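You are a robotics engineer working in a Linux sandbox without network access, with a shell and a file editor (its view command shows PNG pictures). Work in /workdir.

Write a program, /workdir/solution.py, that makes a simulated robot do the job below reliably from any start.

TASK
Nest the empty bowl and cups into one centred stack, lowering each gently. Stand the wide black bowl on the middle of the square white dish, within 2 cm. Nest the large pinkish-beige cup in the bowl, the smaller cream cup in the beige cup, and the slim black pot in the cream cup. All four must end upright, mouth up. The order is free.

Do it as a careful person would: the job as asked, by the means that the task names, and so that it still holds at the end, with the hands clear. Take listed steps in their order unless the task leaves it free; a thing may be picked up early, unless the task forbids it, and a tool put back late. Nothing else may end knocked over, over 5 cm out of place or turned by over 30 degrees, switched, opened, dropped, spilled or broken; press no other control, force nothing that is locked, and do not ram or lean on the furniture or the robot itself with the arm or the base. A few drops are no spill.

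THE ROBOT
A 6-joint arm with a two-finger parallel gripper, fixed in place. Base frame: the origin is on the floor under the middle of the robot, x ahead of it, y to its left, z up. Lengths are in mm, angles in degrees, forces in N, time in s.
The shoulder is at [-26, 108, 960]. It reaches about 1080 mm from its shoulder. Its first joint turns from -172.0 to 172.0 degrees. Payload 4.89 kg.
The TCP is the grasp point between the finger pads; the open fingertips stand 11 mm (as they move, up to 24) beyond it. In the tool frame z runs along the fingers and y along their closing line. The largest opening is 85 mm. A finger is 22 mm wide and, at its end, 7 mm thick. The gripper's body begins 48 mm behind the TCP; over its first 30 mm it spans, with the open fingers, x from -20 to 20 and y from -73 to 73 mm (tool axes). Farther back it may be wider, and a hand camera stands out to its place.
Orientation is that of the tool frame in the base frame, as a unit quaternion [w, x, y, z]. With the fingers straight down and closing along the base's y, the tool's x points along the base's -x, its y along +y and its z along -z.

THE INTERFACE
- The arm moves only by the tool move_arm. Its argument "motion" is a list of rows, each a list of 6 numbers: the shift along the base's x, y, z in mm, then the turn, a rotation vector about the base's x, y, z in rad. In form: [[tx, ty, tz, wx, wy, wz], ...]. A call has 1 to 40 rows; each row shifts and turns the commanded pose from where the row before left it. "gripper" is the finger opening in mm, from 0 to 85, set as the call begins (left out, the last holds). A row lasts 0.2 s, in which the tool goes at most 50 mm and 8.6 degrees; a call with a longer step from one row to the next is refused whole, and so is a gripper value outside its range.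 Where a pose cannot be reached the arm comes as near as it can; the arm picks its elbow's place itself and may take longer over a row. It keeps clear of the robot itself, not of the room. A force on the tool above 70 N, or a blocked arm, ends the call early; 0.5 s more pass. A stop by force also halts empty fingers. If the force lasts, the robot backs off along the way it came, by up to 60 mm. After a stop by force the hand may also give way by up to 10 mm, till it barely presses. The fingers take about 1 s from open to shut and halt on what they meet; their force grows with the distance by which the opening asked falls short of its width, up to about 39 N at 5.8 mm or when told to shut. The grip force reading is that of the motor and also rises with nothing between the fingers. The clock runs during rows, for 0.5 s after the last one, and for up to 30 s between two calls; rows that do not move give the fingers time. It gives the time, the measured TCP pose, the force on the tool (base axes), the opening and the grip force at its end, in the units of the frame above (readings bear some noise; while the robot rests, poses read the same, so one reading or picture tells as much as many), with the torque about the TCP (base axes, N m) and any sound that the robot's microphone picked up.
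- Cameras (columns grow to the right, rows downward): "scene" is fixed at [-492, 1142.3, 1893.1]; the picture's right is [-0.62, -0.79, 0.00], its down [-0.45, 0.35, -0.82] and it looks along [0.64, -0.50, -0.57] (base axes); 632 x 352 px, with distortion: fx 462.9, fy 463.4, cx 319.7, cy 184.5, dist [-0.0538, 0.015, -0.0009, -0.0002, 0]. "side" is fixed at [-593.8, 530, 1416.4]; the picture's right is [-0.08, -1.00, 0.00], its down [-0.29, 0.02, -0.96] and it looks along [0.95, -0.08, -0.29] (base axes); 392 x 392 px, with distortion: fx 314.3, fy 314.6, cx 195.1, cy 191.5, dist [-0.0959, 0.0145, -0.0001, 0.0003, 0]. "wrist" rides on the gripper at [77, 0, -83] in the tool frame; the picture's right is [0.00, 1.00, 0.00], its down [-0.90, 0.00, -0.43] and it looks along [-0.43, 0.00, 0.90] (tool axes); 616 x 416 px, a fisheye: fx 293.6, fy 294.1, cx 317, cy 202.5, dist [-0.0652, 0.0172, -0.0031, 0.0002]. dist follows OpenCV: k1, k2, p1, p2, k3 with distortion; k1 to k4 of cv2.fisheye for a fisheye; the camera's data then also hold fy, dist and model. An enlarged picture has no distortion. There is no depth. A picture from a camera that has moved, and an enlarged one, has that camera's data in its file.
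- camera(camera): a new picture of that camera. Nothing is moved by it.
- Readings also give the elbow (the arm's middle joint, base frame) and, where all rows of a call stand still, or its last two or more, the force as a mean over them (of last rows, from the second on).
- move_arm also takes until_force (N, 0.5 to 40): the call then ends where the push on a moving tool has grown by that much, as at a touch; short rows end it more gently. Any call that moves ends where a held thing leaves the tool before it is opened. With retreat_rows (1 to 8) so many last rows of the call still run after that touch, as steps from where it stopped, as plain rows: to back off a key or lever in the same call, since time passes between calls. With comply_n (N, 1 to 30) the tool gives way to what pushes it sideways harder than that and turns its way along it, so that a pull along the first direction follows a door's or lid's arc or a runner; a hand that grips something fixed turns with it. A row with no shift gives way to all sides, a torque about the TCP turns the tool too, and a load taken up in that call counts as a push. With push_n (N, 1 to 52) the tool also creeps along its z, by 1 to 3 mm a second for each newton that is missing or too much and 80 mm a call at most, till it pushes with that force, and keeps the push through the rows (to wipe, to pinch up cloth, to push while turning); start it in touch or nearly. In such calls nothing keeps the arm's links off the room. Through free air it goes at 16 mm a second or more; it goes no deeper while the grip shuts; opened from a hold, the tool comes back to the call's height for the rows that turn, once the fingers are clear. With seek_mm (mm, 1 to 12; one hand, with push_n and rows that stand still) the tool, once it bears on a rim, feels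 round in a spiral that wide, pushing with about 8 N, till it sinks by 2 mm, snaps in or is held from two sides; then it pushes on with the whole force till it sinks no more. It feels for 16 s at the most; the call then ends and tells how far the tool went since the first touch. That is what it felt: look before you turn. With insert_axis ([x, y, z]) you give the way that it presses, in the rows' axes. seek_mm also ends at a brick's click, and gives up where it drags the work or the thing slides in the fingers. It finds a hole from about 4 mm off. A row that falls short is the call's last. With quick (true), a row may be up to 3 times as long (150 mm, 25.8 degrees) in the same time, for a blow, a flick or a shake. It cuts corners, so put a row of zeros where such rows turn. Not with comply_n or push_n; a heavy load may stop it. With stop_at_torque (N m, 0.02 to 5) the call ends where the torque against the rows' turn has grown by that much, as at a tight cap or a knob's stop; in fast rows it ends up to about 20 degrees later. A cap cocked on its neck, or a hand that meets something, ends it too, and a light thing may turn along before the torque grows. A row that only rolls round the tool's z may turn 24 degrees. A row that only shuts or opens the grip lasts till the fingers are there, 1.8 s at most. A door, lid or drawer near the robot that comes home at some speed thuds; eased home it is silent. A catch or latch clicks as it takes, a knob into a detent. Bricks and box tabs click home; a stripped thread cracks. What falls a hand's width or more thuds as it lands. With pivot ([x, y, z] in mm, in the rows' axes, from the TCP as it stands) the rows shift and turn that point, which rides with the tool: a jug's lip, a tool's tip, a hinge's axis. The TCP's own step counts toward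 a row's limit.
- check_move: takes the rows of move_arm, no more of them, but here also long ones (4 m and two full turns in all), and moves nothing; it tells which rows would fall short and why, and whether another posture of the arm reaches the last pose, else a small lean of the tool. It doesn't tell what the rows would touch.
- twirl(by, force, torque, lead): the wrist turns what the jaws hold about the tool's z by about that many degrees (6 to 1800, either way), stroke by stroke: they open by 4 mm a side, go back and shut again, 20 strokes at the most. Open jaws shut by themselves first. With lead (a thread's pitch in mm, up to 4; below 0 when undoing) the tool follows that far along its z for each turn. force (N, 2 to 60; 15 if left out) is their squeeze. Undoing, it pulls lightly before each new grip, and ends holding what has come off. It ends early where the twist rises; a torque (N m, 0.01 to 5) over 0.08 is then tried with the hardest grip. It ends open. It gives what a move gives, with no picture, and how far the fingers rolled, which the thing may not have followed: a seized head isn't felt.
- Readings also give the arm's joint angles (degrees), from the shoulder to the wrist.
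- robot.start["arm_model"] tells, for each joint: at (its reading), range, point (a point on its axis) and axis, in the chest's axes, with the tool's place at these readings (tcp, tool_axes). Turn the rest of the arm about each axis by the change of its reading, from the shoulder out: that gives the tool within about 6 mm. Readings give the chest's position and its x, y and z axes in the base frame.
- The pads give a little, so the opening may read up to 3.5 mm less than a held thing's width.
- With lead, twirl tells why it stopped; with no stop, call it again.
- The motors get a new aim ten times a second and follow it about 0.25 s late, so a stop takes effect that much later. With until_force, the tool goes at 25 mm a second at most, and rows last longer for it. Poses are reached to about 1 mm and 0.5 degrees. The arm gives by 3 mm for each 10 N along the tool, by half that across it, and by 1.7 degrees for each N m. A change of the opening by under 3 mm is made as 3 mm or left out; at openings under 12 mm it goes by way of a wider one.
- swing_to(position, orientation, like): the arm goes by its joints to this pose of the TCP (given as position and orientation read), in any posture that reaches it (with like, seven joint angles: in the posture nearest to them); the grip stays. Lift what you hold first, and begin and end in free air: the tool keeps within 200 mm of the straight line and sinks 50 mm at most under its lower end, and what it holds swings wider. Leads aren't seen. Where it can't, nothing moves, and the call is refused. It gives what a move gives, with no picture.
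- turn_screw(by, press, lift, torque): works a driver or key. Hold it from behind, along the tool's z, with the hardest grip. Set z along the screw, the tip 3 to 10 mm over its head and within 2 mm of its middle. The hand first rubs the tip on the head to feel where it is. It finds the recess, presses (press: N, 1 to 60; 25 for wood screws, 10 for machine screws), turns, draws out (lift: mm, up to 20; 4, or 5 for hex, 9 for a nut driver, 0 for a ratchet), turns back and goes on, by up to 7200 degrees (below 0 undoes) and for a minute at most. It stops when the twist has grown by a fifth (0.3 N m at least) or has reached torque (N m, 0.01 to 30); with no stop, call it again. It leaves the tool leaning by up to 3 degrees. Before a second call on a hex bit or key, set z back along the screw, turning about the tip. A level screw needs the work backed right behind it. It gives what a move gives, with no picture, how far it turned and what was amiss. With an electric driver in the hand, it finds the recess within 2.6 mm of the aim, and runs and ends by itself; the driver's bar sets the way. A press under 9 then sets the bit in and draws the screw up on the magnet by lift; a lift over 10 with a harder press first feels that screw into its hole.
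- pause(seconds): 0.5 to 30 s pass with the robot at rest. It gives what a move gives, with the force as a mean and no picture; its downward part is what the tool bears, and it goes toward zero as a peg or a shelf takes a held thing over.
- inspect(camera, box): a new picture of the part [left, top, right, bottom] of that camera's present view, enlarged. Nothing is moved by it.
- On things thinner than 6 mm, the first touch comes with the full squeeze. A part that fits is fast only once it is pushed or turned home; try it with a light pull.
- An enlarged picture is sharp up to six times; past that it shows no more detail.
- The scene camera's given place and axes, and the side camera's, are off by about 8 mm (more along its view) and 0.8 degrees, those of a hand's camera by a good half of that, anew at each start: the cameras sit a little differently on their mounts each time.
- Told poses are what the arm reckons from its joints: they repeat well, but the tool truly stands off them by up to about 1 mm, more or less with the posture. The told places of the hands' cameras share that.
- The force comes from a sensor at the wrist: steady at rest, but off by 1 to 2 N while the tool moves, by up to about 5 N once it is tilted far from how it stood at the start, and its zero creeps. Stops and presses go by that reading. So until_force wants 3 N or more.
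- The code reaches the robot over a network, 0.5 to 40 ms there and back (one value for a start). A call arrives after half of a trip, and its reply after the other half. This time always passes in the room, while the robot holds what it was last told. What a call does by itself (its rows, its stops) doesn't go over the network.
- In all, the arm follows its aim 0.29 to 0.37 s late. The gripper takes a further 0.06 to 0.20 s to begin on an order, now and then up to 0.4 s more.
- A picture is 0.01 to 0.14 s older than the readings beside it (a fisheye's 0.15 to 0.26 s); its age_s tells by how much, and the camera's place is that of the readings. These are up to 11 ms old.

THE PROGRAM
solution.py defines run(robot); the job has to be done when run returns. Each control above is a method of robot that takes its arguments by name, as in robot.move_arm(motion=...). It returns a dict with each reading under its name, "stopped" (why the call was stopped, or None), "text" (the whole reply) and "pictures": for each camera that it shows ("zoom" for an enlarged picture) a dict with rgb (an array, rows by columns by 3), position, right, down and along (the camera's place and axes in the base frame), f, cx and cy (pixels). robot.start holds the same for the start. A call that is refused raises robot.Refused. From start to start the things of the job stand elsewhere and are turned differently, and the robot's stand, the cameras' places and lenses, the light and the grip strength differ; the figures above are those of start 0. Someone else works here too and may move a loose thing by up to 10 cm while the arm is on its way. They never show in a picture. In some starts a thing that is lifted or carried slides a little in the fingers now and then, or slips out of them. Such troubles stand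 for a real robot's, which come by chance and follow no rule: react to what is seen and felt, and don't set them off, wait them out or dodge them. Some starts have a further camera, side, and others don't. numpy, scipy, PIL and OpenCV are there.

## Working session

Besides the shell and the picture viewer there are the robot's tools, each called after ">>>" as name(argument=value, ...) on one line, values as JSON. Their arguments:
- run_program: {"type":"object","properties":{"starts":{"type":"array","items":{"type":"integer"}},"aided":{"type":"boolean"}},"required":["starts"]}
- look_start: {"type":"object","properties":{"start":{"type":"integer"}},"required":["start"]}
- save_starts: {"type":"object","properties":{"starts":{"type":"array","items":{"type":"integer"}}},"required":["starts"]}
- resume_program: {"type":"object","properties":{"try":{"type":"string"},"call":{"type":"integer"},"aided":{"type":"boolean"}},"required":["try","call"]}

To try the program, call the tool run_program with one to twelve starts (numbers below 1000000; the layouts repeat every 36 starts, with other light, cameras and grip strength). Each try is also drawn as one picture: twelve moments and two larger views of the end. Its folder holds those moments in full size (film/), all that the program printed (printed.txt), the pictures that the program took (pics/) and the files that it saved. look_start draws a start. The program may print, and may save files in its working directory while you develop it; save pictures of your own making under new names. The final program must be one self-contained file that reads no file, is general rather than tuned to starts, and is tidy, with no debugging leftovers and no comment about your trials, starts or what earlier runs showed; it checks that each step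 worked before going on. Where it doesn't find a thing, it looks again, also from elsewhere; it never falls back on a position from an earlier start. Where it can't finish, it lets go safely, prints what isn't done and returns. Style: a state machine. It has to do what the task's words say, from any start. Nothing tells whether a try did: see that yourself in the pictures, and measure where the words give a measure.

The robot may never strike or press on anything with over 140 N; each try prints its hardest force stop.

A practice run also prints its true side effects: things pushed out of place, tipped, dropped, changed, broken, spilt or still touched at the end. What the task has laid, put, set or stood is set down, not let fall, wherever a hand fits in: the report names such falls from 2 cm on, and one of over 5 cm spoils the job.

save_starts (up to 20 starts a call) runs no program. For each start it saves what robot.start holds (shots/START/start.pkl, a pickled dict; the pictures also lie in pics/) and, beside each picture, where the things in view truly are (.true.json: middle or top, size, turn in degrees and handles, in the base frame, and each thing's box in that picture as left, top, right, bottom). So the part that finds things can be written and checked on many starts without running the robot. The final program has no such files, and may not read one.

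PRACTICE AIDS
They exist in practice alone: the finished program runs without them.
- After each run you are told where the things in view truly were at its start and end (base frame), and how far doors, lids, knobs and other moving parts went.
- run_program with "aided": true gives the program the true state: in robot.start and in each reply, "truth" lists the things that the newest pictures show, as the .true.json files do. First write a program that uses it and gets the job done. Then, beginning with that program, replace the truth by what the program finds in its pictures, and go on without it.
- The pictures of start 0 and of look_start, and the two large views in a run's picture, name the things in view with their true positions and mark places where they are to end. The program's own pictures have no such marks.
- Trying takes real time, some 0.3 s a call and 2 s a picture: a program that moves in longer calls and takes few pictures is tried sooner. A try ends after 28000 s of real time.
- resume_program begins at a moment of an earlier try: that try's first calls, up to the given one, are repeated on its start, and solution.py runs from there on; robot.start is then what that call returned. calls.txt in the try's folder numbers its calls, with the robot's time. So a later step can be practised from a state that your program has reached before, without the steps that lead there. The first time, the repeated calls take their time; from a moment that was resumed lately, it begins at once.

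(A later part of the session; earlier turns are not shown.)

```bash
cd /workdir && for s in 1 5 14 18 24; do echo "== $s"; grep -e "!!" -e "^The" -e "^Look" -e "^Stop" -e "search_" -e "> recover" -e "recover_" runs/015_start$s/log.txt | grep -v "from the middle" | cut -c1-175; done; echo; grep -h FALSEPOT runs/015*/log.txt | sed -e 's/.*FALSEPOT//' | cut -c1-80; grep -h check_blpot runs/015*/log.txt | sed -e 's/.*score/score/'; echo; sed -n '/approach_becup/,$p' runs/015_start14/log.txt | grep "^\[" | cut -c1-130
```

```text
== 1
The black bowl is not as it was last seen; coming in anew
   !! 209.7 [614.3, 744.1, 1019.8] None ["joints allow a turn about the tool's z of", 'stopped in row 5'] stopped in row 5: the held thing left the tool; the commanded pose is
[209.7] stage_blpot       -> recover   p [ 614.3  744.1 1019.8] op 18.5  cpu 0.0 stopped in row 5: the held thing left the tool; the commanded pose is 
The black pot has slipped
[212.9] recover_blpot     -> search    p [ 614.2  744.  1019.7] op 0.0  cpu 0.0 
[226.5] search_blpot      -> approach  p [ 514.5  608.7 1119.4] op 0.0 place err [-0.3  0.2  0. ] true [629. 759. 880.] tilt 0  cpu 1.8 
== 5
The cream cup is not as it was last seen; coming in anew
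== 14
   !! 130.4 [370.0, 245.3, 1055.9] None ["joints allow a turn about the tool's z of", 'stopped in row 10'] stopped in row 10: the held thing left the tool; the commanded pose 
[130.4] carry_becup       -> recover   p [ 370.   245.3 1055.9] op 36.7 held err [134.9  82.9  95.5] depth 37 tilt 127 support err [-1.  -0.2  0. ] cpu 0.0 stopped in row 10: 
The beige cup has slipped
   !! 132.4 [370.0, 245.4, 1055.9] thud, thud ['mean force', 'heard'] None
[133.6] recover_becup     -> search    p [ 370.   245.4 1055.9] op 0.0  cpu 0.0 
[145.8] search_becup      -> approach  p [ 358.2  235.6 1120.1] op 0.0 place err [243.9 -41.7 880. ] true [397. 198.   0.] tilt 0 273.375 cpu 6.5 
[169.0] search_becup      -> survey    p [ 582.9  142.1 1120.5] op 79.9 place err [243.9 -41.7 880. ] true [397. 198.   0.] tilt 0 273.375 cpu 7.2 
Looking again for the beige cup
Looking again for the beige cup
Looking again for the beige cup
Stopped, because the hand cannot get at the beige cup. Not nested: beige cup, cream cup, black pot
== 18
   !! 120.2 [527.8, -211.7, 1021.1] None ["joints allow a turn about the tool's z of", 'stopped in row 5'] stopped in row 5: the held thing left the tool; the commanded pose i
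[120.2] carry_becup       -> recover   p [ 527.8 -211.7 1021.1] op 40.5 held err [ 0.7  0.7 60.3] depth 36 tilt 0 support err [ 0.6 -0.5  0. ] cpu 0.0 stopped in row 5: the he
The beige cup has slipped
[123.4] recover_becup     -> search    p [ 527.9 -211.6 1021.1] op 0.0  cpu 0.0 
[137.1] search_becup      -> approach  p [ 475.  -186.4 1119.5] op 0.0 place err [0.8 0.1 0. ] true [ 528. -212.  880.] tilt 0  cpu 14.4 
== 24
   !! 121.7 [628.5, 66.5, 1090.0] thud ["joints allow a turn about the tool's z of", 'heard', 'stopped in row 14'] stopped in row 14: the held thing left the tool; the command
[121.7] carry_becup       -> recover   p [ 628.5   66.5 1090. ] op 40.5 held err [ 49.8 -76.8 130.7] depth 38 tilt 87 support err [ 0.6 -0.7  0. ] cpu 0.0 stopped in row 14: t
The beige cup has slipped
[124.9] recover_becup     -> search    p [ 628.4   66.6 1090. ] op 0.0  cpu 0.0 
[136.2] search_becup      -> approach  p [ 569.    59.9 1120. ] op 0.0 place err [-0.3 -0.2  0. ] true [577. 142. 880.] tilt 87 122.25 cpu 4.2 
The beige cup lay on its side; turning it up

 [np.float64(0.31426667279528475), np.float64(0.24720948198736156), np.float64(0
 [np.float64(0.3136627218432393), np.float64(0.2591058068726435), np.float64(0.2
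 [np.float64(0.2878898266811807), np.float64(0.2431925134345559), np.float64(0.2
 [np.float64(0.28670145428518956), np.float64(0.2641348382504991), np.float64(0.
score 0.39 cpu 0.2 
score 0.40 cpu 0.2 
score 0.38 cpu 0.2 
score 0.37 cpu 0.2 

[120.7] approach_becup    -> grasp     p [ 370.6  245.8 1006.7] op 85.2 place err [-1.8  0.5  0. ] true [372. 245. 880.] tilt 0  c
[125.7] grasp_becup       -> lift      p [370.4 245.4 960.4] op 68.4  cpu 0.0 
[127.9] lift_becup        -> carry     p [370.5 245.4 985.9] op 68.4 held err [-1.9  0.   0.5] depth 31 tilt 0 cpu 0.1 
[130.4] carry_becup       -> recover   p [ 370.   245.3 1055.9] op 36.7 held err [134.9  82.9  95.5] depth 37 tilt 127 support err
[133.6] recover_becup     -> search    p [ 370.   245.4 1055.9] op 0.0  cpu 0.0 
[145.8] search_becup      -> approach  p [ 358.2  235.6 1120.1] op 0.0 place err [243.9 -41.7 880. ] true [397. 198.   0.] tilt 0 
[158.2] approach_becup    -> search    p [ 643.3  107.6 1050.6] op 80.4 place err [243.9 -41.7 880. ] true [397. 198.   0.] tilt 0
[169.0] search_becup      -> survey    p [ 582.9  142.1 1120.5] op 79.9 place err [243.9 -41.7 880. ] true [397. 198.   0.] tilt 0
[220.7] survey_becup      -> survey    p [ 389.2 -453.1 1139.3] op 79.9 cal [-1.  -0.7 -4.4  0.2  0.3  0.2] dish[-1.2  0.5] bowl[-
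[293.9] survey_becup      -> survey    p [ 204.   499.9 1140.1] op 79.9 cal [-1.  -0.7 -4.4  0.2  0.3  0.2] dish[-1.2  0.5] bowl[-
[366.8] survey_becup      -> survey    p [ 300.2 -416.  1140.8] op 79.9 cal [-1.  -0.7 -4.4  0.2  0.3  0.2] dish[-1.2  0.5] bowl[-
[439.9] survey_becup      -> approach  p [ 287.8  511.5 1139.1] op 79.9 cal [-1.  -0.7 -4.4  0.2  0.3  0.2] dish[-1.2  0.5] bowl[-
```

```bash
cd /workdir && wc -l dev/main.py && sed -n 1,330p dev/main.py
```

```text
952 dev/main.py
"""Nests the black bowl, the beige cup, the cream cup and the black pot on the white dish.

The wrist camera is calibrated on the counter's grain. Each thing is found by laying its outline
over the pictures, and is lowered until the wrist feels it stand. Units are mm, degrees and N.
"""
from collections import Counter, namedtuple
from itertools import combinations, product

import cv2
import numpy as np
from scipy.optimize import least_squares
from scipy.spatial.transform import Rotation

# The things: outer radius (for the dish, half the side) at the top and at the base, height, floor.
Thing = namedtuple("Thing", "name top base height floor")
DISH = Thing("white dish", 54.8, 50.0, 14.0, 4.0)
BOWL = Thing("black bowl", 51.5, 43.3, 60.0, 5.0)
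BEIGE = Thing("beige cup", 35.6, 29.9, 95.0, 5.0)
CREAM = Thing("cream cup", 27.6, 23.5, 75.0, 5.0)
POT = Thing("black pot", 21.6, 18.2, 100.0, 5.0)
STACK = (DISH, BOWL, BEIGE, CREAM, POT)
TALL = (BEIGE, CREAM, POT)      # these can come to lie on their side
WALL = 2.7
COUNTER = 880.0         # height of the top on which they stand

# Finger openings to come in, to hold and to let go, and how far the tips reach below the rim.
# The bowl is pinched by its wall. The cream cup sinks below the beige one's rim, so it is held
# from inside. The pot is held by the end that will stand out of the stack.
Grip = namedtuple("Grip", "enter hold leave depth")
GRIPS = {BOWL: Grip(30, 0, 25, 30), BEIGE: Grip(85, 0, 85, 30),
         CREAM: Grip(10, 30, 10, 17), POT: Grip(66, 0, 56, 15)}
SLANT_GRIP = Grip(80, 0, 80, 40)

Calibration = namedtuple("Calibration", "mount grey")
FIRST_GUESS = Calibration(np.zeros(6), np.full(3, 145.0))
Sighting = namedtuple("Sighting", "foot yaw lying score shown")
Pose = namedtuple("Pose", "position tool")

UP = np.array([0.0, 0.0, 1.0])
FINGERS_DOWN = np.diag([-1.0, 1.0, -1.0])
CAMERA = np.array([77.0, 0.0, -83.0])
BODY = np.array([(0, 0, -90, 45), (80, 0, -95, 22), (-48, 0, -100, 25), (0, 0, -160, 45)])   # x, y, z, radius
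UPPER_ARM, FOREARM, MAX_STRETCH = 425.0, 392.0, 806.0
FREE_HEIGHT = 170.0     # of the empty hand over the counter, between two places
CARRY_HEIGHT = 130.0    # of a carried thing's foot over the counter
MIN_SCORE = 0.24        # edge support from which an outline counts as seen
OFF_CENTRE = 6.0        # by which a thing may stand off the middle of the one below it
MAX_VISITS = 10         # of one state for one thing


class Stuck(Exception):
    """The job cannot go on."""


def best_of(options, reason):
    """The option whose first entry is highest, without that entry; Stuck if none is possible."""
    options = [option for option in options if option[0] > -np.inf]
    if not options:
        raise Stuck(reason)
    return max(options, key=lambda option: option[0])[1:]


# ---------------------------------------------------------------- geometry

def unit(vectors):
    return vectors / (np.linalg.norm(vectors, axis=-1, keepdims=True) + 1e-12)


def apart(a, b):
    """Horizontal distance."""
    return np.linalg.norm((a - b)[..., :2], axis=-1)


def bearing(vector):
    return np.degrees(np.arctan2(vector[1], vector[0]))


def wrapped(angle):
    return (angle + 180.0) % 360.0 - 180.0


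def rotation(axis, angles):
    """Matrix of a turn about the axis "x", "y" or "z"; a stack of them for several angles."""
    return Rotation.from_rotvec(np.multiply.outer(angles, np.eye(3)["xyz".index(axis)]), degrees=True).as_matrix()


def tool_axes(heading, slant=0.0, roll=0.0):
    """Fingers down and closing across the heading, their tips slanted towards it."""
    return rotation("z", heading) @ FINGERS_DOWN @ rotation("x", roll) @ rotation("y", -slant)


def heading_of(tool):
    return bearing(tool[:, 1]) - 90.0


def fingertip(opening):
    """How far the fingertips stand beyond the TCP."""
    return np.interp(opening, [0, 20, 44, 60, 72, 85], [24, 23.8, 21.7, 18.7, 15.5, 11])


def ring(radius, height, radians):
    return np.stack([radius * np.cos(radians), radius * np.sin(radians), np.full_like(radians, height)], -1)


def plan_grid(low, high, pitch, height):
    x, y = np.meshgrid(np.arange(low[0], high[0], pitch), np.arange(low[1], high[1], pitch), indexing="ij")
    return np.stack([x, y, np.full_like(x, height)], -1)


def footprint(thing):
    """Radius of the circle that the thing covers."""
    return 1.35 * thing.top if thing is DISH else thing.top


def lying_frame(thing):
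    """Base and axes of a vessel that lies on its side, its middle over the origin and its mouth towards x."""
    axes = rotation("y", np.degrees(np.arctan2(thing.height, thing.top - thing.base)))
    return UP * (thing.top + thing.base) / 2 - axes[:, 2] * thing.height / 2, axes


def hand_on(thing, grip, heading, slant):
    """The poses, from the foot of the upright thing, in which the hand takes it with that grip."""
    tips = UP * (thing.height - grip.depth)
    if thing is BOWL:
        wall = thing.top - WALL / 2 - (thing.top - thing.base) * grip.depth / thing.height
        for side in (1, -1):
            tool = tool_axes(heading, slant, 7.0 * side)
            yield Pose(tips + side * wall * tool_axes(heading)[:, 1] - fingertip(0) * tool[:, 2], tool)
    else:
        tool = tool_axes(heading, slant)
        yield Pose(tips + 12 * UP - (fingertip(grip.hold or 2 * thing.top) - 12) * tool[:, 2], tool)


# ---------------------------------------------------------------- pictures

def sample(image, pixels):
    """The image's values at the given pixels, zero outside it."""
    flat = pixels.reshape(-1, 2).astype(np.float32)
    rows = np.pad(flat, ((0, -len(flat) % 1024), (0, 0))).reshape(-1, 1024, 2)
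    values = cv2.remap(image, rows, None, cv2.INTER_LINEAR).reshape(-1, *image.shape[2:])
    return values[:len(flat)].reshape(pixels.shape[:-1] + image.shape[2:])


class View:
    """A picture of the wrist camera, with the place from which it was taken."""

    def __init__(self, picture, hand, opening, calibration):
        self.picture, self.hand, self.opening = picture, hand, opening
        self.rgb = np.asarray(picture["rgb"], np.float32)
        axes = np.array([picture["right"], picture["down"], picture["along"]], float).T
        self.told = np.array(picture["position"], float), Rotation.from_matrix(axes).as_matrix()
        self.adopt(calibration)

    def placed(self, mount):
        """The camera's position and axes, given its shift and turn on the mount."""
        eye, axes = self.told
        return eye + axes @ mount[:3], axes @ Rotation.from_rotvec(mount[3:], degrees=True).as_matrix()

    def adopt(self, calibration):
        """Takes over a calibration and marks what the lens shows clear of the fingers."""
        self.eye, self.axes = self.placed(calibration.mount)
        self.grey, self.maps = calibration.grey, {}
        self.clear = np.zeros(self.rgb.shape[:2], np.float32)
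        cv2.circle(self.clear, (round(self.picture["cx"]), round(self.picture["cy"])), round(self.picture["f"]), 1, -1)
        self.clear[:2] = self.clear[-2:] = 0
        tip, gap = fingertip(self.opening), self.opening / 2
        finger = (((-11, 11), (gap, gap + 7), (tip - 8, tip)),
                  ((-11, 11), (gap, gap + 14), (tip - 42, tip - 7)),
                  ((-14, 14), (gap + 2, gap + 20), (tip - 80, tip - 42)),
                  ((-16, 16), (20, 75), (-90, tip - 68)))
        for side, spans in product((1, -1), finger):
            box = np.array(list(product(*(np.linspace(*span, 5) for span in spans)))) * [1, side, 1]
            self.hide(self.hand.position + box @ self.hand.tool.T)

    def hide(self, points):
        """Marks the part of the picture that lies behind a convex body."""
        hull = cv2.convexHull(np.round(self.project(points)).astype(np.int32))
        cv2.fillConvexPoly(self.clear, hull, 0)
        cv2.polylines(self.clear, [hull], True, 0, 4)

    def project(self, points):
        lens = self.picture
        x, y, z = np.moveaxis(((points - self.eye) @ self.axes).astype(np.float32), -1, 0)
        off_axis = np.hypot(x, y) + 1e-6
        angle = np.minimum(np.arctan2(off_axis, z), 1.5)
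        scale = angle * np.polyval(np.float32([*lens["dist"][3::-1], 1.0]), angle * angle) / off_axis
        return np.stack([lens["f"] * x * scale + lens["cx"], lens["fy"] * y * scale + lens["cy"]], -1) - 0.5

    def edges(self, spread):
        """Strength (up to 1) times the cosine and sine of twice each edge's direction."""
        if spread not in self.maps:
            light_and_hue = np.float32([[0.33, 0.33, 0.33], [1.5, -1.5, 0.0], [0.6, 0.6, -1.2]])
            image = cv2.GaussianBlur(self.rgb @ light_and_hue.T, (0, 0), 0.7)
            gx, gy = (cv2.Sobel(image, -1, *order, scale=1 / 8) for order in ((1, 0), (0, 1)))
            xx, yy, xy = (gx * gx).sum(2), (gy * gy).sum(2), (gx * gy).sum(2)
            size = np.sqrt(xx + yy) + 1e-6
            field = np.dstack([yy - xx, -2 * xy]) / (size * (size + 12))[..., None]
            self.maps[spread] = cv2.GaussianBlur(field, (0, 0), spread)
        return self.maps[spread]

    def paint(self, thing):
        """Where the picture has the thing's colour, judged against the counter's grey."""
        if thing not in self.maps:
            red, green, blue = np.moveaxis(cv2.GaussianBlur(self.rgb, (0, 0), 1.2) / self.grey, -1, 0)
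            light = (red + green + blue) / 3 + 1e-3
            pink, yellow = (red - green) / light, (green - blue) / light
            if thing is DISH:
                mask = (light > 1.0) & (np.abs(pink) < 0.09) & (np.abs(yellow) < 0.09)
            elif thing is BEIGE:
                mask = (light > 0.15) & (pink > 0.055) & (pink > 0.9 * yellow) & (yellow > -0.02)
            elif thing is CREAM:
                mask = (light > 0.15) & (yellow > 0.04) & (yellow > pink) & (pink > -0.03)
            else:
                mask = light < 0.6
            self.maps[thing] = mask.astype(np.float32)
        return self.maps[thing]


# ---------------------------------------------------------------- calibration

def grain(view, grid):
    """The fine texture of the counter in plan view, and where the view shows it well."""
    pixels = view.project(grid)
    plan = sample(np.log(view.rgb.mean(2) + 8), pixels)
    detail = cv2.GaussianBlur(plan, (0, 0), 0.8) - cv2.GaussianBlur(plan, (0, 0), 3)
    steep = np.linalg.norm(grid - view.eye, axis=-1) < 1.6 * (view.eye[2] - grid[..., 2])
    return np.clip(detail, -0.08, 0.08), steep & (sample(view.clear, pixels) > 0.5)


def grain_matches(first, second, reach, half=12):
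    """Cells of the first plan view, and by how many cells their texture is shifted in the second."""
    cells, shifts, far = [], [], half + reach
    shared = (first[1] & second[1])[far:-far:2 * half, far:-far:2 * half]
    for a, b in np.argwhere(shared) * 2 * half + far:
        patch = first[0][a - half:a + half + 1, b - half:b + half + 1]
        if not 0.004 < patch.std() < 0.04:
            continue
        fit = cv2.matchTemplate(second[0][a - far:a + far + 1, b - far:b + far + 1], patch, cv2.TM_CCOEFF_NORMED)
        i, j = np.unravel_index(fit.argmax(), fit.shape)
        if fit[i, j] > 0.6 and min(i, j) > 0 and max(i, j) < 2 * reach:
            peak = [(u - w) / (2 * (u - 2 * v + w) - 1e-9) for u, v, w in (fit[i - 1:i + 2, j], fit[i, j - 1:j + 2])]
            cells.append((a, b))
            shifts.append((i - reach + peak[0], j - reach + peak[1], 0.0))
    return np.array(cells), np.array(shifts)


def ray_misses(mount, pairs):
    """How far matched rays miss each other on the counter, for an error of the camera's mount."""
    misses = [mount / [10, 10, 10, 1, 1, 1]]
    for (first, rays), (second, seen) in pairs:
        eye, axes = first.placed(mount)
        rays = rays @ axes.T
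        spots = eye + rays * (COUNTER - eye[2]) / rays[:, 2:]
        eye, axes = second.placed(mount)
        misses.append(300 * (unit(spots - eye) @ axes - seen).ravel())
    return np.concatenate(misses)


def calibrate(views, pitch=1.5):
    """The camera's error on its mount and the counter's colour; None if too little matches."""
    eyes = np.array([view.eye for view in views])
    grid = plan_grid(eyes.min(0) - 300, eyes.max(0) + 300, pitch, COUNTER)
    mount = FIRST_GUESS.mount
    for reach in (18, 3):
        plans = [(view, grain(view, grid)) for view in views]
        pairs, colours = [], []
        for (first, first_plan), (second, second_plan) in combinations(plans, 2):
            cells, shifts = grain_matches(first_plan, second_plan, reach)
            if len(cells):
                spots = grid[cells[:, 0], cells[:, 1]]
                pairs.append([(view, unit(points - view.eye) @ view.axes)
                              for view, points in ((first, spots), (second, spots + shifts * pitch))])
                colours.extend(sample(first.rgb, first.project(spots)))
        if len(colours) < 60:
            return None
        for loss in ("soft_l1", "cauchy"):
            mount = least_squares(ray_misses, mount, loss=loss, f_scale=0.4, args=(pairs,)).x
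        calibration = Calibration(mount, np.median(colours, axis=0))
        for view in views:
            view.adopt(calibration)
    return calibration


# ---------------------------------------------------------------- finding things

def vessel_outline(thing, eyes, n):
    """Curves that a vessel shows to each of the eyes, in its own frame, with their segments' weights."""
    facing = np.arctan2(eyes[:, 1:2], eyes[:, :1])
    cone = thing.base + (thing.top - thing.base) * eyes[:, 2:] / thing.height
    limb = np.arccos(np.clip(cone / (np.hypot(eyes[:, :1], eyes[:, 1:2]) + 1e-6), -1, 1))
    sweep = np.linspace(-np.pi, np.pi, 4 * n + 1)
    outside, near = limb > 0.3, np.abs(sweep[1:] + sweep[:-1]) / 2 < limb
    above, below = eyes[:, 2:] > thing.height, eyes[:, 2:] < 0
    lip = np.where(near, *{BOWL: (1.0, 0.0), POT: (2.0, 1.4)}.get(thing, (1.0, 0.7)))
    curves = [(ring(thing.top, thing.height, facing + sweep), np.where(above, 1.0 - 0.6 * near, near)),
              (ring(thing.top - WALL, thing.height, facing + sweep), above * lip),
              (ring(thing.base, 0.0, facing + limb * np.linspace(-1, 1, 2 * n + 1)), outside)]
    if below.any():
        curves.append((ring(thing.base, 0.0, facing + sweep), below & ~near))
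    share = np.linspace(0, 1, n + 1)[:, None]
    for side in (facing + limb, facing - limb):
        curves.append((ring(thing.base, 0.0, side) * (1 - share) + ring(thing.top, thing.height, side) * share, outside))
    if thing in (BEIGE, CREAM):
        floor, eye = ring(thing.base - WALL, thing.floor, facing + sweep), eyes[:, None]
        mouth = floor + (eye - floor) * (thing.height - thing.floor) / np.maximum(eye[..., 2:] - thing.floor, 1)
        shows = above & (np.hypot(mouth[..., 0], mouth[..., 1]) < thing.top - WALL - 1)
        curves.append((floor, shows[:, 1:] & shows[:, :-1]))
    return curves


def lying_outline(thing, eyes, n):
    """The same for a vessel on its side."""
    base, axes = lying_frame(thing)
    return [(base + points @ axes.T, weight) for points, weight in vessel_outline(thing, (eyes - base) @ axes, n)]


def dish_outline(thing, eyes, n):
    """The same for the square dish."""
    curves = []
    for out in ring(1.0, 0.0, np.arange(4) * np.pi / 2):
        side = out + np.linspace(-0.78, 0.78, n + 1)[None, :, None] * np.cross(UP, out)
        outside = (eyes @ out - thing.top > 0.35 * eyes[:, 2])[:, None]
        curves += [(side * thing.top + UP * thing.height, 1.0),
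                   (side * (thing.top - WALL) + UP * thing.height, 0.3),
                   (side * thing.base, outside)]
    return curves


def rate(views, thing, feet, yaws, spread, n, lying=False):
    """For each pose, the mean edge support of its outline, and how many outlines' worth are in sight."""
```

```bash
cd /workdir && sed -n 330,660p dev/main.py
```

```text
    """For each pose, the mean edge support of its outline, and how many outlines' worth are in sight."""
    outline = dish_outline if thing is DISH else lying_outline if lying else vessel_outline
    turns = rotation("z", np.atleast_1d(yaws))
    total = shown = 0.0
    for view in views:
        eyes = ((view.eye - feet)[:, None] @ turns)[:, 0]
        support = seen = whole = 0.0
        for points, weight in outline(thing, eyes, n):
            pixels = view.project(feet[:, None] + points @ turns.transpose(0, 2, 1))
            middle = (pixels[:, 1:] + pixels[:, :-1]) / 2
            dx, dy = np.moveaxis(np.diff(pixels, axis=1), -1, 0)
            length = np.hypot(dx, dy) + 1e-6
            field, clear = sample(view.edges(spread), middle), weight * sample(view.clear, middle)
            support += (clear * (field[..., 0] * (dx * dx - dy * dy) + field[..., 1] * 2 * dx * dy) / length).sum(1)
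            seen += (clear * length).sum(1)
            whole += (weight * length).sum(1)
        total, shown = total + support / whole, shown + seen / whole
    return total / (shown + 0.15), shown


def tone(views, thing, feet, lying):
    """For each place, the share of the thing's body that has its colour in the views."""
    heights = np.linspace(0.5, 1.0, 10)[:, None] * (thing.floor if thing is DISH else thing.top if lying else thing.height)
    body = feet[:, None] + ring(0.65 * thing.top, 0.0, np.arange(10) * 2.4) + UP * heights
    right = seen = 0.0
    for view in views:
        pixels, paint = view.project(body), view.paint(thing)
        if lying and thing in (BEIGE, CREAM):       # a pale side that faces the lamps looks white
            paint = np.maximum(paint, view.paint(DISH))
        clear = sample(view.clear, pixels)
        right, seen = right + (clear * sample(paint, pixels)).mean(1), seen + clear.mean(1)
    return right / (seen + 0.1)


def refine(views, thing, foot, yaw=0.0, lying=False, free_height=False):
    """The best fit of the outline within a few mm of a place."""
    span = np.arange(-2.0, 3.0)
    moves = np.array(list(product(span, span, span if free_height else [0], 1.5 * span if lying or thing is DISH else [0])))
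    pose = np.r_[foot, yaw]
    for step in (2.0, 1.0, 0.5, 0.25):
        poses = pose + moves * step
        scores, shown = rate(views, thing, poses[:, :3], poses[:, 3], 1.5 if step > 1 else 0.5, 16, lying)
        best = scores.argmax()
        pose = poses[best]
    return Sighting(pose[:3], pose[3], lying, scores[best], shown[best])


def convincing(sighting):
    return sighting.score > MIN_SCORE + 0.04 * sighting.lying and sighting.shown > 0.4


def sightings(views, thing, feet, lying):
    """The convincing sightings of the thing at the given places, each with its worth."""
    feet = feet[tone(views, thing, feet, lying) > 0.45] if len(feet) else feet
    if not len(feet):
        return
    yaws = np.arange(0.0, 360.0 if lying else 90.0 if thing is DISH else 1.0, 9.0)
    scores = np.array([rate(views, thing, feet, yaw, 2.0, 4, lying)[0] for yaw in yaws])
    yaws, scores = yaws[scores.argmax(0)], scores.max(0)
    for _ in range(5):
        best = scores.argmax()
        if scores[best] <= 0:
            break
        for flip in (0.0, 180.0) if lying else (0.0,):
            sighting = refine(views, thing, feet[best], yaws[best] + flip, lying)
            colour = tone(views, thing, sighting.foot[None], lying)[0]
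            if convincing(sighting) and colour > 0.6:
                yield sighting.score * colour, sighting
        scores[apart(feet, feet[best]) < 12] = 0


def find(views, thing, feet, may_lie):
    """The best sighting of the thing at one of the given places, or None."""
    found = [entry for lying in {False, may_lie} for entry in sightings(views, thing, feet, lying)]
    return max(found, key=lambda entry: entry[0])[1] if found else None


# ---------------------------------------------------------------- the arm

class Arm:
    """Moves of the tool, and the room that the hand and the links take."""

    def __init__(self, robot):
        self.robot, self.reading = robot, robot.start
        self.shoulder = np.add(robot.start["chest position"], robot.start["arm_model"]["point"][0])

    @property
    def pose(self):
        w, x, y, z = self.reading["orientation"]
        return Pose(np.array(self.reading["position"], float), Rotation.from_quat([x, y, z, w]).as_matrix())

    @property
    def opening(self):
        return self.reading["opening"]

    @property
    def load_left(self):
        return "left the tool" in (self.reading["stopped"] or "") or "thud" in self.reading["text"]

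    def azimuth(self, point):
        return bearing(point - self.shoulder)

    def polar(self, azimuth, radius, height):
        return np.r_[self.shoulder[:2], 0.0] + rotation("z", azimuth) @ [radius, 0.0, height]

    def wrist(self, pose):
        """From the shoulder: the last wrist joint, the one before it, the forearm's end, and the elbow's axis."""
        last = pose.position - 242 * pose.tool[:, 2] - self.shoulder
        swing = np.arctan2(last[1], last[0]) - np.arcsin(min(134 / np.hypot(*last[:2]), 1.0))
        across = np.array([-np.sin(swing), np.cos(swing), 0.0])
        middle = last - 100 * unit(np.cross(pose.tool[:, 2], across))
        return last, middle, middle - 134 * across, across

    def twist(self, pose):
        """How far the hand is turned from facing away from the robot."""
        return wrapped(heading_of(pose.tool) - self.azimuth(pose.position))

    def clears_counter(self, pose):
        """Whether the gripper's body and its camera stay well above the counter."""
        return (pose.position[2] + BODY[:, :3] @ pose.tool[2] - BODY[:, 3]).min() > COUNTER + 15

    def reaches(self, pose):
        last, _, end, _ = self.wrist(pose)
        return (np.hypot(*last[:2]) > 250 and np.linalg.norm(end) <= MAX_STRETCH
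                and abs(self.twist(pose)) < 140 and self.clears_counter(pose))

    def drawn_in(self, pose):
        """The pose, moved towards the robot as far as its reach demands."""
        while np.linalg.norm(self.wrist(pose)[2]) > MAX_STRETCH + 2:
            pose = Pose(pose.position - unit((pose.position - self.shoulder) * [1, 1, 0]), pose.tool)
        return pose

    @staticmethod
    def hand_balls(pose, opening):
        """Balls (x, y, z, radius) that cover the gripper and its camera."""
        tip, gap = fingertip(opening), opening / 2
        balls = list(BODY)
        for side in (1, -1):
            balls += [(0, side * (gap + 5), tip - 10, 12), (0, side * (gap + 9), tip - 35, 14),
                      (0, side * (40 + gap / 3), -60, 22)]
        balls = np.array(balls, float)
        return np.c_[pose.position + balls[:, :3] @ pose.tool.T, balls[:, 3]]

    def link_balls(self, pose):
        """Balls that cover the upper arm, the forearm and the wrist."""
        last, middle, end, across = self.wrist(pose)
        span = np.linalg.norm(end)
        along = (UPPER_ARM ** 2 - FOREARM ** 2 + span ** 2) / (2 * span)
        elbow = unit(end) * along + np.cross(unit(end), across) * np.sqrt(max(UPPER_ARM ** 2 - along ** 2, 0.0))
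        links = ((138 * across, elbow + 138 * across, 55), (elbow, end, 42), (end, middle, 45), (middle, last, 45))
        return np.array([(*(self.shoulder + point), radius)
                         for start, stop, radius in links for point in np.linspace(start, stop, 12)])

    def follow(self, path, **options):
        """Goes through the poses and comes to rest; False if it ended at a touch or lost its load."""
        path = [self.pose] + [self.drawn_in(pose) for pose in path]
        rows = [np.r_[b.position - a.position, Rotation.from_matrix(b.tool @ a.tool.T).as_rotvec()].tolist()
                for a, b in zip(path, path[1:])] + [[0.0] * 6] * 2
        for first in range(0, len(rows), 40):
            self.reading = self.robot.move_arm(motion=rows[first:first + 40], **options)
            if self.reading["stopped"] or self.load_left:
                if "until_force" not in options and not self.load_left:
                    raise Stuck(f"the arm was {self.reading['stopped']}")
                return False
        return True

    def straight(self, position, tool=None, step=20.0, **options):
        """A straight move of so many mm a row."""
        start = self.pose
        turn = Rotation.from_matrix((start.tool if tool is None else tool) @ start.tool.T).as_rotvec()
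        count = int(max(np.linalg.norm(position - start.position) / step, np.degrees(np.linalg.norm(turn)) / 7)) + 1
        return self.follow([Pose(start.position + share * (position - start.position),
                                 Rotation.from_rotvec(share * turn).as_matrix() @ start.tool)
                            for share in np.arange(1, count + 1) / count], **options)

    def rise(self, height, step=20.0):
        position = self.pose.position
        return position[2] > height - 3 or self.straight(np.r_[position[:2], height], step=step)

    def travel(self, goal, step=35.0, **options):
        """A move in an arc round the robot, on which the wrist turns the way that keeps it in range."""
        ends, leans = [], []
        for position, tool in (self.pose, goal):
            azimuth, heading = self.azimuth(position), heading_of(tool)
            ends.append(np.array([azimuth, apart(position, self.shoulder), position[2], wrapped(heading - azimuth)]))
            leans.append(rotation("z", -heading) @ tool)
        change, lean = ends[1] - ends[0], Rotation.from_matrix(leans[1] @ leans[0].T).as_rotvec()
        length = np.linalg.norm([np.radians(change[0]) * max(ends[0][1], ends[1][1]), change[1], change[2]])
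        count = int(max(length / step, (abs(change[0] + change[3]) + np.degrees(np.linalg.norm(lean))) / 7.5)) + 1
        path = []
        for share in np.arange(1, count + 1) / count:
            azimuth, radius, height, turn = ends[0] + share * change
            tool = rotation("z", azimuth + turn) @ Rotation.from_rotvec(share * lean).as_matrix() @ leans[0]
            path.append(Pose(self.polar(azimuth, radius, height), tool))
        return self.follow(path, **options)

    def fingers(self, opening):
        self.reading = self.robot.move_arm(motion=[[0.0] * 6] * 3, gripper=float(opening))


# ---------------------------------------------------------------- the job

class Job:
    """The state machine. Each state is a method that returns the next one."""

    def __init__(self, robot):
        self.robot, self.arm = robot, Arm(robot)
        self.calibration = FIRST_GUESS
        self.places = {}        # each thing's foot, as last seen
        self.unsure = set()     # things that were lost from sight or from the hand, and may have toppled
        self.toppled = {}       # for each thing on its side, the heading of its mouth
        self.vacated = []       # spots on the counter from which things were taken
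        self.back = None        # the direction in which the counter's clutter lies
        self.rear = None        # how far that way a thing can be
        self.nested = 1         # how many things of STACK are in place, the dish included
        self.seated = set()     # things that were felt to stand on their seat
        self.visits = Counter()
        self.grip = None        # the grip in use
        self.hold = None        # the hand's pose on the thing, from the upright thing's foot
        self.held = None        # the held thing's foot in the tool frame

    def run(self):
        state = self.survey
        try:
            while state:
                self.visits[state, self.nested] += 1
                if self.visits[state, self.nested] > MAX_VISITS:
                    raise Stuck(f"the step '{state.__name__}' keeps failing")
                state = state()
        except (Stuck, self.robot.Refused) as reason:
            self.give_up(reason)

    @property
    def thing(self):
        return STACK[self.nested]

    @property
    def support(self):
        return STACK[self.nested - 1]

    @property
    def seat(self):
        """Where the present thing's foot stands once it is nested."""
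        return self.places[self.support] + UP * self.support.floor

    def repeats(self, state):
        """How often the state was entered before, for the present thing."""
        return self.visits[state, self.nested] - 1

    # ---- states

    def survey(self):
        """Looks over everything in reach, from other places each time, and finds what is not nested yet."""
        again = self.repeats(self.survey)
        azimuths = np.arange(-54.0, 70.0, 20.0) + (0, 8, -6)[again % 3]
        if self.arm.azimuth(self.arm.pose.position) > 6:
            azimuths = azimuths[::-1]
        views = [self.look_out(azimuth, 560 - 40 * (again % 3), 260 + 70 * (k % 2), 80 * (-1) ** (k + again))
                 for k, azimuth in enumerate(azimuths)]
        if self.calibration is FIRST_GUESS:
            self.calibration = calibrate(views) or FIRST_GUESS
        wanted = [thing for thing in (DISH, BEIGE, CREAM, BOWL, POT) if thing in STACK[self.nested:] or self.nested == 1]
        for thing in wanted:
            self.places.pop(thing, None)
        missing = [thing.name for thing in wanted if not self.locate(views, thing, self.arm.shoulder, 1120)]
        if self.calibration is FIRST_GUESS:
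            missing.insert(0, "counter's top")
        if missing and again >= 3:
            raise Stuck("I cannot find the " + " and the ".join(missing))
        if missing:
            print("Looking again for the " + " and the ".join(missing))
            return self.survey
        if self.back is None:
            feet = np.array(list(self.places.values()))[:, :2]
            across = np.linalg.svd(feet - feet.mean(0))[2][1]
            self.back = across * np.sign(across @ (feet.mean(0) - self.arm.shoulder[:2]))
            self.rear = (feet @ self.back).max() + 170
        return self.approach

    def approach(self):
        """Brings the hand over the thing, and makes sure in two pictures where it is."""
        thing, expected, lying = self.thing, self.places[self.thing], self.thing in self.toppled
        self.grip, self.hold = self.plan_grasp()
        position, tool = self.grasp_pose(self.hold)
        start = position - (40 if lying else 110) * tool[:, 2]
        start[2] = max(start[2], COUNTER + FREE_HEIGHT)
        far = self.look_from(Pose(start, tool), gripper=float(self.grip.enter))
        if not self.locate([far], thing, expected, 130, expected[2]):
            return self.search
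        near, facing = self.grasp_pose(self.hold)
        if apart(near, position) > 12 or np.abs(facing - tool).max() > 0.3:
            print(f"The {thing.name} is not as it was last seen; coming in anew")
            return self.approach
        gap = (self.grip.depth + 16) / -tool[2, 2]
        self.arm.straight(near - min(gap, 75) * facing[:, 2], facing)
        close = self.look()
        sighting = refine([close], thing, self.places[thing], self.toppled.get(thing, 0.0), lying)
        if not convincing(sighting) or apart(sighting.foot, self.places[thing]) > 4:
            self.arm.straight(start)
            return self.approach
        self.note(thing, refine([far, close], thing, sighting.foot, sighting.yaw, lying))
        return self.grasp

    def grasp(self):
        """Goes in gently and closes the grip."""
        if self.arm.straight(*self.grasp_pose(self.hold), step=5, until_force=5):
            self.arm.fingers(self.grip.hold)
            width = 0 if self.thing is BOWL else 2 * self.thing.top
            if self.grip.hold or (self.pinching() and abs(self.arm.opening - width) < 10):
                position, tool = self.arm.pose
                self.held = (self.stance()[0] - position) @ tool
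                self.seated.discard(self.thing)
                return self.lift
            self.arm.fingers(self.grip.enter)
        print(f"The fingers did not get round the {self.thing.name}")
        self.withdraw()
        return self.search

    def lift(self):
        """Lifts the thing a little and checks the hold."""
        origin, lay = self.places[self.thing], self.toppled.pop(self.thing, None) is not None
        if lay:
            print(f"The {self.thing.name} lay on its side; turning it up")
        elif origin[2] < COUNTER + 1:
            self.vacated.append(origin)
        if not (self.arm.rise(self.arm.pose.position[2] + 25, step=5)
                and (self.pinching() if lay else self.holding(self.look()))):
            return self.recover
        if self.hold_depth() < 0.45 * self.grip.depth:
            print(f"The {self.thing.name} has slid in the fingers; taking it anew")
            self.put_down()
```

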